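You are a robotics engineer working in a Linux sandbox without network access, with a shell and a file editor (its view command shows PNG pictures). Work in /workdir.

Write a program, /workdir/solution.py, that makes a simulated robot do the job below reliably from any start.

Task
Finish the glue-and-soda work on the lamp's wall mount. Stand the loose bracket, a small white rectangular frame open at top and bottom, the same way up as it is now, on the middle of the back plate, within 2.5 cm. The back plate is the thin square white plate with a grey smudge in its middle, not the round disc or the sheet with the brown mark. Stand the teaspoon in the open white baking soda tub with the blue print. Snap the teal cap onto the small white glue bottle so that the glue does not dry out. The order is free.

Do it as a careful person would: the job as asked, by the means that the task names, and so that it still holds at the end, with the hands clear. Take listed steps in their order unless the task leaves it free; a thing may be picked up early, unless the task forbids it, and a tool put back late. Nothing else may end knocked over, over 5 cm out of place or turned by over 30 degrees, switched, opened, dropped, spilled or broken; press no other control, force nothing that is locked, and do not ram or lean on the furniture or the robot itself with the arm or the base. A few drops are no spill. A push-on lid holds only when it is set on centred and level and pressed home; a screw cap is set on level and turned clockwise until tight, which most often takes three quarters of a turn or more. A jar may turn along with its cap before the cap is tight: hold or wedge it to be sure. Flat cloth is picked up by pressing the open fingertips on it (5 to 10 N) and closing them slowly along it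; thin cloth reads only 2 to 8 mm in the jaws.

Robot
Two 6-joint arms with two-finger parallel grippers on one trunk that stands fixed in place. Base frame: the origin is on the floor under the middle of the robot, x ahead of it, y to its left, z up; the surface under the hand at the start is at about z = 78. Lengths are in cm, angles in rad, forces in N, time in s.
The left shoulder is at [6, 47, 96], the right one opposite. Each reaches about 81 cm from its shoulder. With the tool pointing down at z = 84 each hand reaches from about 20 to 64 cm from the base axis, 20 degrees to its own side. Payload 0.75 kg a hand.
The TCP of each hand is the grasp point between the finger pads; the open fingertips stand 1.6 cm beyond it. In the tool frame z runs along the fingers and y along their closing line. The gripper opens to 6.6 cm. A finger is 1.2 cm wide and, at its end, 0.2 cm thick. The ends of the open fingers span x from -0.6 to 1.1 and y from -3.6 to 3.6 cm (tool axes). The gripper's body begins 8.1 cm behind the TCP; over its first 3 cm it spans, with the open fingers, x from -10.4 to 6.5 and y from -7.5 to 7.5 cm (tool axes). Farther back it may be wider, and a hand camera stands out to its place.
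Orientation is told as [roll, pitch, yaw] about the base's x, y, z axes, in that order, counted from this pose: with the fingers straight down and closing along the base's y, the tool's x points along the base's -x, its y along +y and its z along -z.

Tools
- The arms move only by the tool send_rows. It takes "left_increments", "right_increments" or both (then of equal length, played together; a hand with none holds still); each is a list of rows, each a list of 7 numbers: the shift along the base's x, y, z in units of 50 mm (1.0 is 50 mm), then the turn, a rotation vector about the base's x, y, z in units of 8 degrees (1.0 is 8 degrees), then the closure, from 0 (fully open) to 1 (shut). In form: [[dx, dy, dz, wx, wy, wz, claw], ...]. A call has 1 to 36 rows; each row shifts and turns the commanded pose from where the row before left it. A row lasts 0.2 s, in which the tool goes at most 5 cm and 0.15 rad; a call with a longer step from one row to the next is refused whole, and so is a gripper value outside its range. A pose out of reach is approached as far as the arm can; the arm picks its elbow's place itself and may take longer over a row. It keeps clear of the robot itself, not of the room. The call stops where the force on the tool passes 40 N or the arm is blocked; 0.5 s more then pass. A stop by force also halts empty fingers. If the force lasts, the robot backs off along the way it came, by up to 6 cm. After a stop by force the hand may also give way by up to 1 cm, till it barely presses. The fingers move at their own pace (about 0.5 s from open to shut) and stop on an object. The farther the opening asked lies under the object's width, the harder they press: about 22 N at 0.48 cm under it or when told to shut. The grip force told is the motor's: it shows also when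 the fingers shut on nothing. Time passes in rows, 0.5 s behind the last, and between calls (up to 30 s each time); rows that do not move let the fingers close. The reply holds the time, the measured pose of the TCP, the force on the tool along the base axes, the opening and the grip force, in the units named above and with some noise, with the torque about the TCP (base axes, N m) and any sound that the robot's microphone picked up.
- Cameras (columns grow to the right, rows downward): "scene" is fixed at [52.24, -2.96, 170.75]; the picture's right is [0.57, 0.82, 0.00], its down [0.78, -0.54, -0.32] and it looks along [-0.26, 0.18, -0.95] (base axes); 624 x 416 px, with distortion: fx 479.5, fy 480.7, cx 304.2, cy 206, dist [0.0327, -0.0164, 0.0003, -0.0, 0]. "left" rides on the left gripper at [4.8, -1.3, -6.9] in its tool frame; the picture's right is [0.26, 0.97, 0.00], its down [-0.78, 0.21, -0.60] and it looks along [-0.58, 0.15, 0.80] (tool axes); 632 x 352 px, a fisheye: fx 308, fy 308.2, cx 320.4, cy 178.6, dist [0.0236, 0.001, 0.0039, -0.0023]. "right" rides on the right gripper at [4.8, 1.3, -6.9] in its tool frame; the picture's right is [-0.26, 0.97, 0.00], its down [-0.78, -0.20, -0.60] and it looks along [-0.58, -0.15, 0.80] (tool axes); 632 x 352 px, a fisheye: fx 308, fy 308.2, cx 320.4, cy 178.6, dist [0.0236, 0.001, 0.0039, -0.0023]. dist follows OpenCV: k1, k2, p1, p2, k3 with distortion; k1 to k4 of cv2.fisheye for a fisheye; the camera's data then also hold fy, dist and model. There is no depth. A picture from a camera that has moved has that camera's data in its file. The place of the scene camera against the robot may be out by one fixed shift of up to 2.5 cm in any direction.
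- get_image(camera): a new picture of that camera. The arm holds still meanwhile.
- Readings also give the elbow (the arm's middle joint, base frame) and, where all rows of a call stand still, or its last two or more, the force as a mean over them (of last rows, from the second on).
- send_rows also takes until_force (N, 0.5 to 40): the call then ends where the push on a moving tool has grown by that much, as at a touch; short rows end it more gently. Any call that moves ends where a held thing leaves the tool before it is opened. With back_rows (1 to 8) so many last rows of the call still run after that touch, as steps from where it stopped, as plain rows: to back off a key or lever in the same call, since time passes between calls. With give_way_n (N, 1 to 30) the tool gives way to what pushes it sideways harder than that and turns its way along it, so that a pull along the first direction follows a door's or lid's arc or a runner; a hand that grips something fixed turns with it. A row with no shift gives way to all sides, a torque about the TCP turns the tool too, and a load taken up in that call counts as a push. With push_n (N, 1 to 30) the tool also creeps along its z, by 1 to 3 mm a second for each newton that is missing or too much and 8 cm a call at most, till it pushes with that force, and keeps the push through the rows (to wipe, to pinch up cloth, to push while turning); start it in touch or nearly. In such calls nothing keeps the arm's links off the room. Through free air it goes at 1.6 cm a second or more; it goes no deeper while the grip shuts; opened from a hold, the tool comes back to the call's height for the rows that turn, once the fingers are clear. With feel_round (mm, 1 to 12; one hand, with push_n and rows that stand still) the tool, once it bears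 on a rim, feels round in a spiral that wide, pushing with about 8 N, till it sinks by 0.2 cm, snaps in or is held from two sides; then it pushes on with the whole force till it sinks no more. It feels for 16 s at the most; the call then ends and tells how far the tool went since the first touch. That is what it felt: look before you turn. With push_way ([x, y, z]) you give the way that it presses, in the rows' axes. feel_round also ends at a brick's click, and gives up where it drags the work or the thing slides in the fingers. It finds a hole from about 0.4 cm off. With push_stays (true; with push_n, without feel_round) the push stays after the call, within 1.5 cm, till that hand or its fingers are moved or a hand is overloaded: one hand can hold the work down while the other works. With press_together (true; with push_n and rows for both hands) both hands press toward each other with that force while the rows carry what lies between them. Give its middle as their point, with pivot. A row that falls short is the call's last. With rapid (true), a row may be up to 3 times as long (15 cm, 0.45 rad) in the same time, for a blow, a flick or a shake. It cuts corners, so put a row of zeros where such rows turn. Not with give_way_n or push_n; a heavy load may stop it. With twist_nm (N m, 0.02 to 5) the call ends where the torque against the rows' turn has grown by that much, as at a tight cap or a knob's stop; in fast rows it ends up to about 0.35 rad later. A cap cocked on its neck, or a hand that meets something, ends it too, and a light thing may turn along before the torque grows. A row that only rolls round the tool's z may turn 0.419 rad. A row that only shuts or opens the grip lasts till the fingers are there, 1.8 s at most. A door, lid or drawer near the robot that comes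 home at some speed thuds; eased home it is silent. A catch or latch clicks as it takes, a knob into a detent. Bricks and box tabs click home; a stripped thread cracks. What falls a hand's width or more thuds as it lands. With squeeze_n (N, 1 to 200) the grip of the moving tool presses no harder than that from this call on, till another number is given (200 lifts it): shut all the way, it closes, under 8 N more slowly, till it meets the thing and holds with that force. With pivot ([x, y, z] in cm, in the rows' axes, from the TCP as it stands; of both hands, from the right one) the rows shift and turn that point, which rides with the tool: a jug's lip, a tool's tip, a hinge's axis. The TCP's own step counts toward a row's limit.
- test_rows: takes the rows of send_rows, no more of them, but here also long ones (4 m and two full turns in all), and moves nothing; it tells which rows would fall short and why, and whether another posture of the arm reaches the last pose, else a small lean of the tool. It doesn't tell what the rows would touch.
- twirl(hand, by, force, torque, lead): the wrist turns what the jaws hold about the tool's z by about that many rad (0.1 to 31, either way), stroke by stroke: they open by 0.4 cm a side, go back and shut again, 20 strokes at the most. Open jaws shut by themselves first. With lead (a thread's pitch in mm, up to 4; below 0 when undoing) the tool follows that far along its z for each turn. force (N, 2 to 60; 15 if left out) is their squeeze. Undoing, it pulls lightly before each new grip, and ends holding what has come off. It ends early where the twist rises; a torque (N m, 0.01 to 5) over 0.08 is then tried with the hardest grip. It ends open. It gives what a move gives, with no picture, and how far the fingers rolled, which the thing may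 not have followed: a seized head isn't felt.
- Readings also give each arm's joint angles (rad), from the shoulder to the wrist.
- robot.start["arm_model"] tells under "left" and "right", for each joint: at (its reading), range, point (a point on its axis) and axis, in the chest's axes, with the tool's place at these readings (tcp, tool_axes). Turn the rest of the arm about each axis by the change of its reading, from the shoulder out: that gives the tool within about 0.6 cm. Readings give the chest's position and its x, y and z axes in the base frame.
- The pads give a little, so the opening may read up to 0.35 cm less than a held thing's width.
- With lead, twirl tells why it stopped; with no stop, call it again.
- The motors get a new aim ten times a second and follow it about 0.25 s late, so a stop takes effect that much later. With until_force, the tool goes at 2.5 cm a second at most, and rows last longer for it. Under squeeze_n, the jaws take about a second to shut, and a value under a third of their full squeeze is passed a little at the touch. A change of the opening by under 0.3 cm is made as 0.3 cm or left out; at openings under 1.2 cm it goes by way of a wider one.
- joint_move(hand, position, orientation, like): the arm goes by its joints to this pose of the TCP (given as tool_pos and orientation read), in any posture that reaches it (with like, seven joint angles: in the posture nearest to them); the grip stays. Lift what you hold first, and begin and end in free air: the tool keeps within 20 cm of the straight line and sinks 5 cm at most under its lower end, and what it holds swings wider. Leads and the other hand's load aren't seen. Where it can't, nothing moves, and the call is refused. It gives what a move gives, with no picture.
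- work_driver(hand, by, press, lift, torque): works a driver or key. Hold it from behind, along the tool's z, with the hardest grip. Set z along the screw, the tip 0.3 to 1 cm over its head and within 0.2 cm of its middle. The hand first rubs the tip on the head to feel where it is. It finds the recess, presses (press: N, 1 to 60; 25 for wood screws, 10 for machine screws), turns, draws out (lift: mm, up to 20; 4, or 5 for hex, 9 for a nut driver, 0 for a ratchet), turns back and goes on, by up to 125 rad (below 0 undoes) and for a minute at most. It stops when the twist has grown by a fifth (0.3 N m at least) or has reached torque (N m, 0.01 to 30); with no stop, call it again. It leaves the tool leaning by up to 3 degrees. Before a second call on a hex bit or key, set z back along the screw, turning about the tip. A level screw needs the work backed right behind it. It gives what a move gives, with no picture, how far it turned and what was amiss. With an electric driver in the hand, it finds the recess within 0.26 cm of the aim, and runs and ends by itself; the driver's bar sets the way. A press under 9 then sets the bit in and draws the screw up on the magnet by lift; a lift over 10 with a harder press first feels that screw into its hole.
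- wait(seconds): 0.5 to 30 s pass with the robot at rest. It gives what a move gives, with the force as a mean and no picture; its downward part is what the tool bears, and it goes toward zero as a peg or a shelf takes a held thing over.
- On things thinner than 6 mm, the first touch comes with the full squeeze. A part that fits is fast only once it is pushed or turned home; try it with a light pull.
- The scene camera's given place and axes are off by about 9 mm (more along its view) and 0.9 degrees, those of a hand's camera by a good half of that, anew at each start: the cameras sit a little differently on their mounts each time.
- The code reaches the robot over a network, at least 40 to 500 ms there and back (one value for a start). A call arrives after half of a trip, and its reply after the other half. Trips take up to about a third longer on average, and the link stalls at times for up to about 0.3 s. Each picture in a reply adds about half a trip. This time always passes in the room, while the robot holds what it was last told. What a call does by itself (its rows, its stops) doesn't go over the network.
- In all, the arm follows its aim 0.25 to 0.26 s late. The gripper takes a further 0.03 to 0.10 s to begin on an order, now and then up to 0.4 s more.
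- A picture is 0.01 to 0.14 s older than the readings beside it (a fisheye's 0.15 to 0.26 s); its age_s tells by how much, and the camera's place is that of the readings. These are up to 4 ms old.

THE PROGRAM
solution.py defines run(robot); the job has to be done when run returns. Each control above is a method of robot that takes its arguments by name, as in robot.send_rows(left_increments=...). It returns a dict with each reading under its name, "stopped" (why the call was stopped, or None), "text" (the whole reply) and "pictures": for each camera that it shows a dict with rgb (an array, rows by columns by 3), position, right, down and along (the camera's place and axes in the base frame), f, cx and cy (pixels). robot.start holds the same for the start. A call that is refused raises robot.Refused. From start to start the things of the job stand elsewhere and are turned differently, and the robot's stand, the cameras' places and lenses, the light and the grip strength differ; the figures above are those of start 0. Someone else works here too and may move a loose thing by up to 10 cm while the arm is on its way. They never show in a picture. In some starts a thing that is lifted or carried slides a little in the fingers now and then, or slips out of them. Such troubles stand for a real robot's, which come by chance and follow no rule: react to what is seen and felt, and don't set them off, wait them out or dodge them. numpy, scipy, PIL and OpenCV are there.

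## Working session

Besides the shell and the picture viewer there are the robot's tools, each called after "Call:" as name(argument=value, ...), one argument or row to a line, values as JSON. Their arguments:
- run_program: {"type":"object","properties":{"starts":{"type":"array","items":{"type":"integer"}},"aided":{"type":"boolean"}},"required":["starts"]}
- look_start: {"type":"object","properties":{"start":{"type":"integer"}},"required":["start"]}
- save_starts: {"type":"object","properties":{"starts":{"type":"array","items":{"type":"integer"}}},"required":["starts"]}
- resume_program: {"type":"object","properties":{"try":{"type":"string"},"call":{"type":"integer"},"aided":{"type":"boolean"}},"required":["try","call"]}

Start 0 reads:
time: 0.0
left_tool_pos: [34.52, 30.85, 110.93]
left_orientation: [0.007, 0.009, -0.001]
left_ft_force: [0.6, 0.6, -1.1]
left_ft_torque: [0.03, 0.01, 0.0]
left_width: 6.6
left_grasp_force: 0.0
left_joint angles: [0.517, -0.087, 0.0, 1.508, -0.002, 1.733, 0.513]
left_elbow: [8.91, 45.39, 126.4]
right_tool_pos: [35.18, -3.93, 103.36]
right_orientation: [-0.012, 0.007, 0.0]
right_ft_force: [0.2, 0.5, 0.4]
right_ft_torque: [-0.02, 0.02, 0.05]
right_width: 6.6
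right_grasp_force: 0.0
right_joint angles: [0.976, 0.67, 0.0, 0.648, 0.0, 1.84, 0.974]
right_elbow: [19.1, -27.7, 115.81]
chest position: [-0.01, -0.01, 95.99]
chest axes: [[1.0, -0.0002, 0.0], [0.0002, 1.0, 0.0], [0.0, 0.0, 1.0]]
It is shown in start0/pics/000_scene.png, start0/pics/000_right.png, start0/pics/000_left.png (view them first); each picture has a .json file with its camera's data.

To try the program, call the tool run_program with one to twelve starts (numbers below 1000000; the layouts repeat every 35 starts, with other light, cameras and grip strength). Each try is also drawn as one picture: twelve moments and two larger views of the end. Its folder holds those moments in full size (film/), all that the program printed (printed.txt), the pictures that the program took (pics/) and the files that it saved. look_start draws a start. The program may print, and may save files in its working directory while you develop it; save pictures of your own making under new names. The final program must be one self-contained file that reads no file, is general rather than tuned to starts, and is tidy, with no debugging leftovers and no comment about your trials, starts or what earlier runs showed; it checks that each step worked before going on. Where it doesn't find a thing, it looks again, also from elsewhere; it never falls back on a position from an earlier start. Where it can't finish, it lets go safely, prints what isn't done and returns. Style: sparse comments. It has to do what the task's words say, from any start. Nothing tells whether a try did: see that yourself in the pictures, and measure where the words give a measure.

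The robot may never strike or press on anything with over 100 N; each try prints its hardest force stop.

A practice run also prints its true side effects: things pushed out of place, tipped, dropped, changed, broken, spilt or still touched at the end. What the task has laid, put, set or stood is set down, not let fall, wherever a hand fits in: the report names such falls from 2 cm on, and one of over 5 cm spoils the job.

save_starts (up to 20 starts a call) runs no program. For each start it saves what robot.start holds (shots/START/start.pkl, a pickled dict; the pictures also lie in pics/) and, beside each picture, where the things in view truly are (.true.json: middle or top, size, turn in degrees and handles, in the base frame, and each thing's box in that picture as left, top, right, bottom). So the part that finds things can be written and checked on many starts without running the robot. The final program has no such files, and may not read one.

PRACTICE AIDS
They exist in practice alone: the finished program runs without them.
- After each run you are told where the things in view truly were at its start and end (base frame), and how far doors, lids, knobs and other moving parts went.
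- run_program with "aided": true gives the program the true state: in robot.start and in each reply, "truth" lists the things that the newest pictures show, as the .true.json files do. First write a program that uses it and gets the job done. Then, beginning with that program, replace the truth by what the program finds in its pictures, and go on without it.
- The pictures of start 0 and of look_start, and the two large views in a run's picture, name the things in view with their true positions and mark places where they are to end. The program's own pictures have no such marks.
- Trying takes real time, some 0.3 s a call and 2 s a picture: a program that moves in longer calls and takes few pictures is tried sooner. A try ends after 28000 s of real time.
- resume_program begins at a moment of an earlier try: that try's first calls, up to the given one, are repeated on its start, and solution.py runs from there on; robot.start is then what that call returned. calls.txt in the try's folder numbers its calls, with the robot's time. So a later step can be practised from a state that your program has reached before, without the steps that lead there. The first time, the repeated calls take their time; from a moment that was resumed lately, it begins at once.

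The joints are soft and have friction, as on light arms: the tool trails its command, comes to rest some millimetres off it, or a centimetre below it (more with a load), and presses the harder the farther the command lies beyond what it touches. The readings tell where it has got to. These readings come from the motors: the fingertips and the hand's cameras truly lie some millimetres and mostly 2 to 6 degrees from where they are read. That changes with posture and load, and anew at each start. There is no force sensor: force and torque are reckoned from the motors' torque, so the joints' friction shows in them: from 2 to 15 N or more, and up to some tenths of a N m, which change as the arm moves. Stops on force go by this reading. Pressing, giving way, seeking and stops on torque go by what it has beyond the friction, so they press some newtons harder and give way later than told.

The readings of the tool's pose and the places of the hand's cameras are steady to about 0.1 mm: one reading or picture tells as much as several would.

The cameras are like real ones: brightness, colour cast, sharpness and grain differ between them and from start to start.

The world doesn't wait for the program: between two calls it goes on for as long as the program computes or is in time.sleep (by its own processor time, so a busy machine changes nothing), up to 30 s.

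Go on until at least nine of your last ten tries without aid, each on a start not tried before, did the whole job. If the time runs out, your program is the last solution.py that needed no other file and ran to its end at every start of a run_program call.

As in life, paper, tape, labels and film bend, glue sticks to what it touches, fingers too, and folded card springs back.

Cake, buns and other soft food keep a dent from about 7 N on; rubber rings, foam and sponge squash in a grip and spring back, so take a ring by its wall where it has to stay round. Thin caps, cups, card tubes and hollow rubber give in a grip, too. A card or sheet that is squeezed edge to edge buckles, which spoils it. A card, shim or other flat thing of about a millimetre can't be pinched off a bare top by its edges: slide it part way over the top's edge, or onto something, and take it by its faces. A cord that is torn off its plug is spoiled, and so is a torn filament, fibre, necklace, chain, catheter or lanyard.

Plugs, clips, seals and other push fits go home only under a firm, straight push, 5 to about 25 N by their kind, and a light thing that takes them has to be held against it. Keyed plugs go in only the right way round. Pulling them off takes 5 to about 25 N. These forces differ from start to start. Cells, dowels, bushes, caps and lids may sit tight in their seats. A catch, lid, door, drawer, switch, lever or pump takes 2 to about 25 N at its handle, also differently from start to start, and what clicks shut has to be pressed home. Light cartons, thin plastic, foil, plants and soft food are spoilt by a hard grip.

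```bash
cd /workdir; ls -laR . | head -50; for f in start0/pics/*.json; do echo $f; cat $f; echo; done; nproc; free -g; python3 -c "import sys, numpy, scipy, cv2, PIL; print(sys.version, numpy.__version__, scipy.__version__, cv2.__version__, PIL.__version__)"; pip list 2>/dev/null
```

```text
.:
total 16
drwxr-xr-x  4 agent agent 4096 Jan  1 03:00 .
drwxr-xr-x 22 root  root  4096 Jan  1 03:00 ..
drwxr-xr-x  2 agent agent 4096 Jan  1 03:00 pics
drwxr-xr-x  3 agent agent 4096 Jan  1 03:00 start0

./pics:
total 8
drwxr-xr-x 2 agent agent 4096 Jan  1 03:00 .
drwxr-xr-x 4 agent agent 4096 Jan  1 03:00 ..

./start0:
total 12
drwxr-xr-x 3 agent agent 4096 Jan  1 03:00 .
drwxr-xr-x 4 agent agent 4096 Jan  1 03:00 ..
drwxr-xr-x 2 agent agent 4096 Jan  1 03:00 pics

./start0/pics:
total 988
drwxr-xr-x 2 agent agent   4096 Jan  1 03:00 .
drwxr-xr-x 3 agent agent   4096 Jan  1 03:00 ..
-rw-r--r-- 1 agent agent    270 Jan  1  1970 000_left.json
-rw-r--r-- 1 agent agent 319673 Jan  1  1970 000_left.png
-rw-r--r-- 1 agent agent    272 Jan  1  1970 000_right.json
-rw-r--r-- 1 agent agent 306298 Jan  1  1970 000_right.png
-rw-r--r-- 1 agent agent    270 Jan  1  1970 000_scene.json
-rw-r--r-- 1 agent agent 357905 Jan  1  1970 000_scene.png
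start0/pics/000_left.json
{"position": [29.76, 29.54, 117.96], "right": [-0.2538, 0.9672, 0.0088], "down": [0.7809, 0.1995, 0.592], "along": [0.5709, 0.1572, -0.8059], "f": 308.0, "cx": 320.4, "cy": 178.6, "fy": 308.2, "dist": [0.0236, 0.001, 0.0039, -0.0023], "model": "fisheye", "age_s": 0.174}
start0/pics/000_right.json
{"position": [30.49, -2.6, 110.31], "right": [0.2551, 0.9668, -0.0134], "down": [0.7802, -0.1977, 0.5935], "along": [0.5711, -0.1618, -0.8047], "f": 308.0, "cx": 320.4, "cy": 178.6, "fy": 308.2, "dist": [0.0236, 0.001, 0.0039, -0.0023], "model": "fisheye", "age_s": 0.224}
start0/pics/000_scene.json
{"position": [52.24, -2.96, 170.75], "right": [0.5697, 0.8218, 0.0], "down": [0.778, -0.5393, -0.3224], "along": [-0.2649, 0.1837, -0.9466], "f": 479.5, "cx": 304.2, "cy": 206.0, "fy": 480.7, "dist": [0.0327, -0.0164, 0.0003, -0.0, 0], "model": "radial", "age_s": 0.113}
2
               total        used        free      shared  buff/cache   available
Mem:               3           0           3           0           0           3
Swap:              0           0           0
3.13.15 (main, Aug  5 2026, 12:25:43) [GCC 15.3.0] 2.3.5 1.16.1 4.12.0 12.3.0
```

View /workdir/start0/pics/000_scene.png

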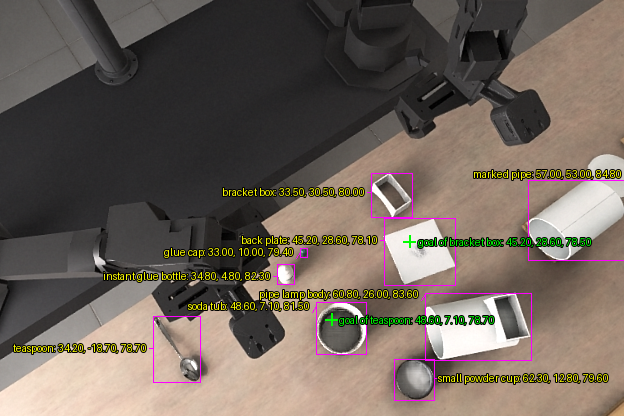

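View /workdir/start0/pics/000_right.png

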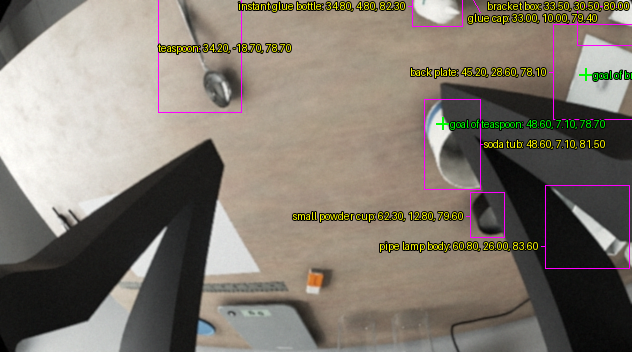

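View /workdir/start0/pics/000_left.png

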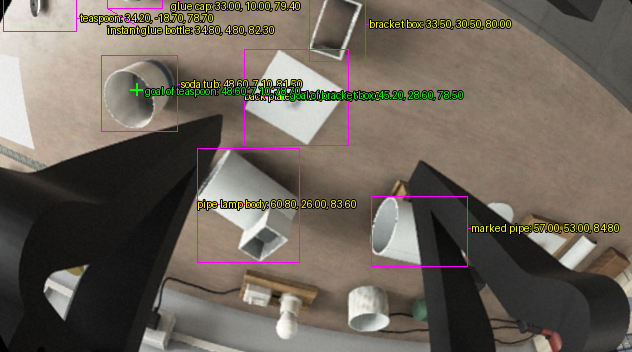

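Call:
save_starts(
  starts=[0,1,2,3,4,5,6,7,8,9,10,11,12,13,14,15,16,17,18,19],
)

```text
shots/0: start.pkl, pics/000_scene.true.json, pics/000_right.true.json, pics/000_left.true.json
shots/1: start.pkl, pics/000_scene.true.json, pics/000_right.true.json, pics/000_left.true.json
shots/2: start.pkl, pics/000_scene.true.json, pics/000_right.true.json, pics/000_left.true.json
shots/3: start.pkl, pics/000_scene.true.json, pics/000_right.true.json, pics/000_left.true.json
shots/4: start.pkl, pics/000_scene.true.json, pics/000_right.true.json, pics/000_left.true.json
shots/5: start.pkl, pics/000_scene.true.json, pics/000_right.true.json, pics/000_left.true.json
shots/6: start.pkl, pics/000_scene.true.json, pics/000_right.true.json, pics/000_left.true.json
shots/7: start.pkl, pics/000_scene.true.json, pics/000_right.true.json, pics/000_left.true.json
shots/8: start.pkl, pics/000_scene.true.json, pics/000_right.true.json, pics/000_left.true.json
shots/9: start.pkl, pics/000_scene.true.json, pics/000_right.true.json, pics/000_left.true.json
shots/10: start.pkl, pics/000_scene.true.json, pics/000_right.true.json, pics/000_left.true.json
shots/11: start.pkl, pics/000_scene.true.json, pics/000_right.true.json, pics/000_left.true.json
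shots/12: start.pkl, pics/000_scene.true.json, pics/000_right.true.json, pics/000_left.true.json
shots/13: start.pkl, pics/000_scene.true.json, pics/000_right.true.json, pics/000_left.true.json
shots/14: start.pkl, pics/000_scene.true.json, pics/000_right.true.json, pics/000_left.true.json
shots/15: start.pkl, pics/000_scene.true.json, pics/000_right.true.json, pics/000_left.true.json
shots/16: start.pkl, pics/000_scene.true.json, pics/000_right.true.json, pics/000_left.true.json
shots/17: start.pkl, pics/000_scene.true.json, pics/000_right.true.json, pics/000_left.true.json
shots/18: start.pkl, pics/000_scene.true.json, pics/000_right.true.json, pics/000_left.true.json
shots/19: start.pkl, pics/000_scene.true.json, pics/000_right.true.json, pics/000_left.true.json
```

```bash
cd /workdir; ls -R shots/0; cat shots/0/pics/000_scene.true.json; echo; python3 -c "
import pickle
d=pickle.load(open('shots/0/start.pkl','rb'))
for k,v in d.items():
    if k=='pictures':
        for c,p in v.items(): print(c,{a:(b.shape if a=='rgb' else b) for a,b in p.items()})
    else: print(k,':',v)
"
```

```text
shots/0:
pics
start.pkl

shots/0/pics:
000_left.json
000_left.png
000_left.true.json
000_right.json
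000_right.png
000_right.true.json
000_scene.json
000_scene.png
000_scene.true.json
{"time_s": 0.0, "things": [{"name": "bracket box", "centre": [33.5, 30.5, 80.0], "size": [4.0, 7.0, 4.0], "yaw": -90.0, "tilt": 0, "foot_top_z": [78.0, 82.0], "box": [371, 173, 412, 217]}, {"name": "back plate", "centre": [45.2, 28.6, 78.1], "size": [10.0, 10.6, 0.2], "yaw": -15.0, "tilt": 0, "foot_top_z": [78.0, 78.2], "box": [384, 218, 455, 285]}, {"name": "teaspoon", "centre": [34.2, -18.7, 78.7], "size": [14.0, 2.9, 1.4], "yaw": 5.0, "tilt": 0, "foot_top_z": [78.0, 79.4], "handles": [[32.3, -18.9, 78.7]], "box": [153, 316, 200, 382]}, {"name": "soda tub", "centre": [48.6, 7.1, 81.5], "size": [8.4, 8.4, 6.9], "yaw": 48.0, "tilt": 0, "foot_top_z": [78.0, 84.9], "box": [316, 302, 366, 354]}, {"name": "instant glue bottle", "centre": [34.8, 4.8, 82.3], "size": [2.8, 2.8, 8.6], "yaw": -157.0, "tilt": 0, "foot_top_z": [78.0, 86.6], "box": [277, 264, 294, 284]}, {"name": "glue cap", "centre": [33.0, 10.0, 79.4], "size": [1.4, 1.4, 2.8], "yaw": -90.0, "tilt": 0, "foot_top_z": [78.0, 80.8], "box": [300, 248, 307, 257]}, {"name": "pipe lamp body", "centre": [60.8, 26.0, 83.6], "size": [12.9, 8.9, 11.2], "yaw": -114.0, "tilt": 0, "foot_top_z": [78.0, 89.2], "box": [425, 293, 531, 360]}, {"name": "small powder cup", "centre": [62.3, 12.8, 79.6], "size": [6.4, 6.4, 3.3], "yaw": -90.0, "tilt": 0, "foot_top_z": [78.0, 81.3], "box": [394, 359, 434, 400]}, {"name": "marked pipe", "centre": [57.0, 53.0, 84.8], "size": [12.9, 8.9, 8.9], "yaw": -90.0, "tilt": 0, "foot_top_z": [80.3, 89.2], "box": [528, 180, 624, 260]}]}
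stopped : None
text : time: 0.0
left_tool_pos: [34.52, 30.85, 110.93]
left_orientation: [0.007, 0.009, -0.001]
left_ft_force: [0.6, 0.6, -1.1]
left_ft_torque: [0.03, 0.01, 0.0]
left_width: 6.6
left_grasp_force: 0.0
left_joint angles: [0.517, -0.087, 0.0, 1.508, -0.002, 1.733, 0.513]
left_elbow: [8.91, 45.39, 126.4]
right_tool_pos: [35.18, -3.93, 103.36]
right_orientation: [-0.012, 0.007, 0.0]
right_ft_force: [0.2, 0.5, 0.4]
right_ft_torque: [-0.02, 0.02, 0.05]
right_width: 6.6
right_grasp_force: 0.0
right_joint angles: [0.976, 0.67, 0.0, 0.648, 0.0, 1.84, 0.974]
right_elbow: [19.1, -27.7, 115.81]
chest position: [-0.01, -0.01, 95.99]
chest axes: [[1.0, -0.0002, 0.0], [0.0002, 1.0, 0.0], [0.0, 0.0, 1.0]]
time : 0.0
left_tool_pos : [34.52, 30.85, 110.93]
left_orientation : [0.007, 0.009, -0.001]
left_ft_force : [0.6, 0.6, -1.1]
left_ft_torque : [0.03, 0.01, 0.0]
left_width : 6.6
left_grasp_force : 0.0
left_joint angles : [0.517, -0.087, 0.0, 1.508, -0.002, 1.733, 0.513]
left_elbow : [8.91, 45.39, 126.4]
right_tool_pos : [35.18, -3.93, 103.36]
right_orientation : [-0.012, 0.007, 0.0]
right_ft_force : [0.2, 0.5, 0.4]
right_ft_torque : [-0.02, 0.02, 0.05]
right_width : 6.6
right_grasp_force : 0.0
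right_joint angles : [0.976, 0.67, 0.0, 0.648, 0.0, 1.84, 0.974]
right_elbow : [19.1, -27.7, 115.81]
chest position : [-0.01, -0.01, 95.99]
chest axes : [[1.0, -0.0002, 0.0], [0.0002, 1.0, 0.0], [0.0, 0.0, 1.0]]
scene {'position': array([ 52.24,  -2.96, 170.75]), 'right': array([0.5697, 0.8218, 0.    ]), 'down': array([ 0.778 , -0.5393, -0.3224]), 'along': array([-0.2649,  0.1837, -0.9466]), 'f': 479.5, 'cx': 304.2, 'cy': 206.0, 'fy': 480.7, 'dist': array([ 0.0327, -0.0164,  0.0003, -0.    ,  0.    ]), 'model': 'radial', 'age_s': 0.113, 'rgb': (416, 624, 3)}
right {'position': array([ 30.49,  -2.6 , 110.31]), 'right': array([ 0.2551,  0.9668, -0.0134]), 'down': array([ 0.7802, -0.1977,  0.5935]), 'along': array([ 0.5711, -0.1618, -0.8047]), 'f': 308.0, 'cx': 320.4, 'cy': 178.6, 'fy': 308.2, 'dist': array([ 0.0236,  0.001 ,  0.0039, -0.0023]), 'model': 'fisheye', 'age_s': 0.224, 'rgb': (352, 632, 3)}
left {'position': array([ 29.76,  29.54, 117.96]), 'right': array([-0.2538,  0.9672,  0.0088]), 'down': array([0.7809, 0.1995, 0.592 ]), 'along': array([ 0.5709,  0.1572, -0.8059]), 'f': 308.0, 'cx': 320.4, 'cy': 178.6, 'fy': 308.2, 'dist': array([ 0.0236,  0.001 ,  0.0039, -0.0023]), 'model': 'fisheye', 'age_s': 0.174, 'rgb': (352, 632, 3)}
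arm_model : {'left': {'at': [0.51662, -0.08796, 0.0, 1.50796, -0.00157, 1.73294, 0.514], 'range': [[-3.05433, 3.05433], [-1.81514, 1.22173], [0.0, 0.0], [0.03491, 3.10669], [-3.05433, 3.05433], [-1.8326, 2.19911], [-3.05433, 3.05433]], 'point': [[6.0, 47.0, -4.8], [6.0, 47.0, 0.0], [6.0, 47.0, 0.0], [8.87, 45.37, 30.41], [26.06, 35.6, 33.41], [34.66, 30.72, 34.91], [34.56, 30.79, 24.44]], 'axis': [[0.0, 0.0, -1.0], [0.494, 0.8695, 0.0], [0.0, 0.0, 0.0], [0.494, 0.8695, 0.0], [-0.8596, 0.4884, -0.1501], [0.4938, 0.8696, 0.0015], [0.0092, -0.0069, 0.9999]], 'slides': [False, False, False, False, False, False, False], 'tcp': [34.48, 30.86, 14.94], 'tool_axes': [[-1.0, 0.0016, 0.0084], [0.0016, 1.0, 0.0069], [-0.0084, 0.0069, -0.9999]]}, 'right': {'at': [0.97512, 0.66986, 0.0, 0.64752, 0.00017, 1.83888, 0.97337], 'range': [[-3.05433, 3.05433], [-1.81514, 1.22173], [0.0, 0.0], [0.03491, 3.10669], [-3.05433, 3.05433], [-1.8326, 2.19911], [-3.05433, 3.05433]], 'point': [[6.0, -47.0, -4.81], [6.0, -47.0, 0.0], [6.0, -47.0, 0.0], [19.07, -27.72, 19.82], [29.93, -11.69, 24.83], [35.36, -3.67, 27.34], [35.28, -3.8, 16.86]], 'axis': [[0.0, 0.0, 1.0], [-0.8278, 0.561, 0.0], [0.0, 0.0, 0.0], [-0.8278, 0.561, 0.0], [0.5431, 0.8014, 0.2506], [-0.8278, 0.561, 0.0001], [-0.0084, -0.0122, -0.9999]], 'slides': [False, False, False, False, False, False, False], 'tcp': [35.2, -3.92, 7.36], 'tool_axes': [[-1.0, -0.0011, 0.0076], [-0.0012, 0.9999, -0.0122], [-0.0076, -0.0122, -0.9999]]}}
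```

Call:
save_starts(
  starts=[20,21,22,23,24,25,26,27,28,29,30,31,32,33,34,35,36,37,38,39],
)

```text
shots/20: start.pkl, pics/000_scene.true.json, pics/000_right.true.json, pics/000_left.true.json
shots/21: start.pkl, pics/000_scene.true.json, pics/000_right.true.json, pics/000_left.true.json
shots/22: start.pkl, pics/000_scene.true.json, pics/000_right.true.json, pics/000_left.true.json
shots/23: start.pkl, pics/000_scene.true.json, pics/000_right.true.json, pics/000_left.true.json
shots/24: start.pkl, pics/000_scene.true.json, pics/000_right.true.json, pics/000_left.true.json
shots/25: start.pkl, pics/000_scene.true.json, pics/000_right.true.json, pics/000_left.true.json
shots/26: start.pkl, pics/000_scene.true.json, pics/000_right.true.json, pics/000_left.true.json
shots/27: start.pkl, pics/000_scene.true.json, pics/000_right.true.json, pics/000_left.true.json
shots/28: start.pkl, pics/000_scene.true.json, pics/000_right.true.json, pics/000_left.true.json
shots/29: start.pkl, pics/000_scene.true.json, pics/000_right.true.json, pics/000_left.true.json
shots/30: start.pkl, pics/000_scene.true.json, pics/000_right.true.json, pics/000_left.true.json
shots/31: start.pkl, pics/000_scene.true.json, pics/000_right.true.json, pics/000_left.true.json
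shots/32: start.pkl, pics/000_scene.true.json, pics/000_right.true.json, pics/000_left.true.json
shots/33: start.pkl, pics/000_scene.true.json, pics/000_right.true.json, pics/000_left.true.json
shots/34: start.pkl, pics/000_scene.true.json, pics/000_right.true.json, pics/000_left.true.json
shots/35: start.pkl, pics/000_scene.true.json, pics/000_right.true.json, pics/000_left.true.json
shots/36: start.pkl, pics/000_scene.true.json, pics/000_right.true.json, pics/000_left.true.json
shots/37: start.pkl, pics/000_scene.true.json, pics/000_right.true.json, pics/000_left.true.json
shots/38: start.pkl, pics/000_scene.true.json, pics/000_right.true.json, pics/000_left.true.json
shots/39: start.pkl, pics/000_scene.true.json, pics/000_right.true.json, pics/000_left.true.json
```

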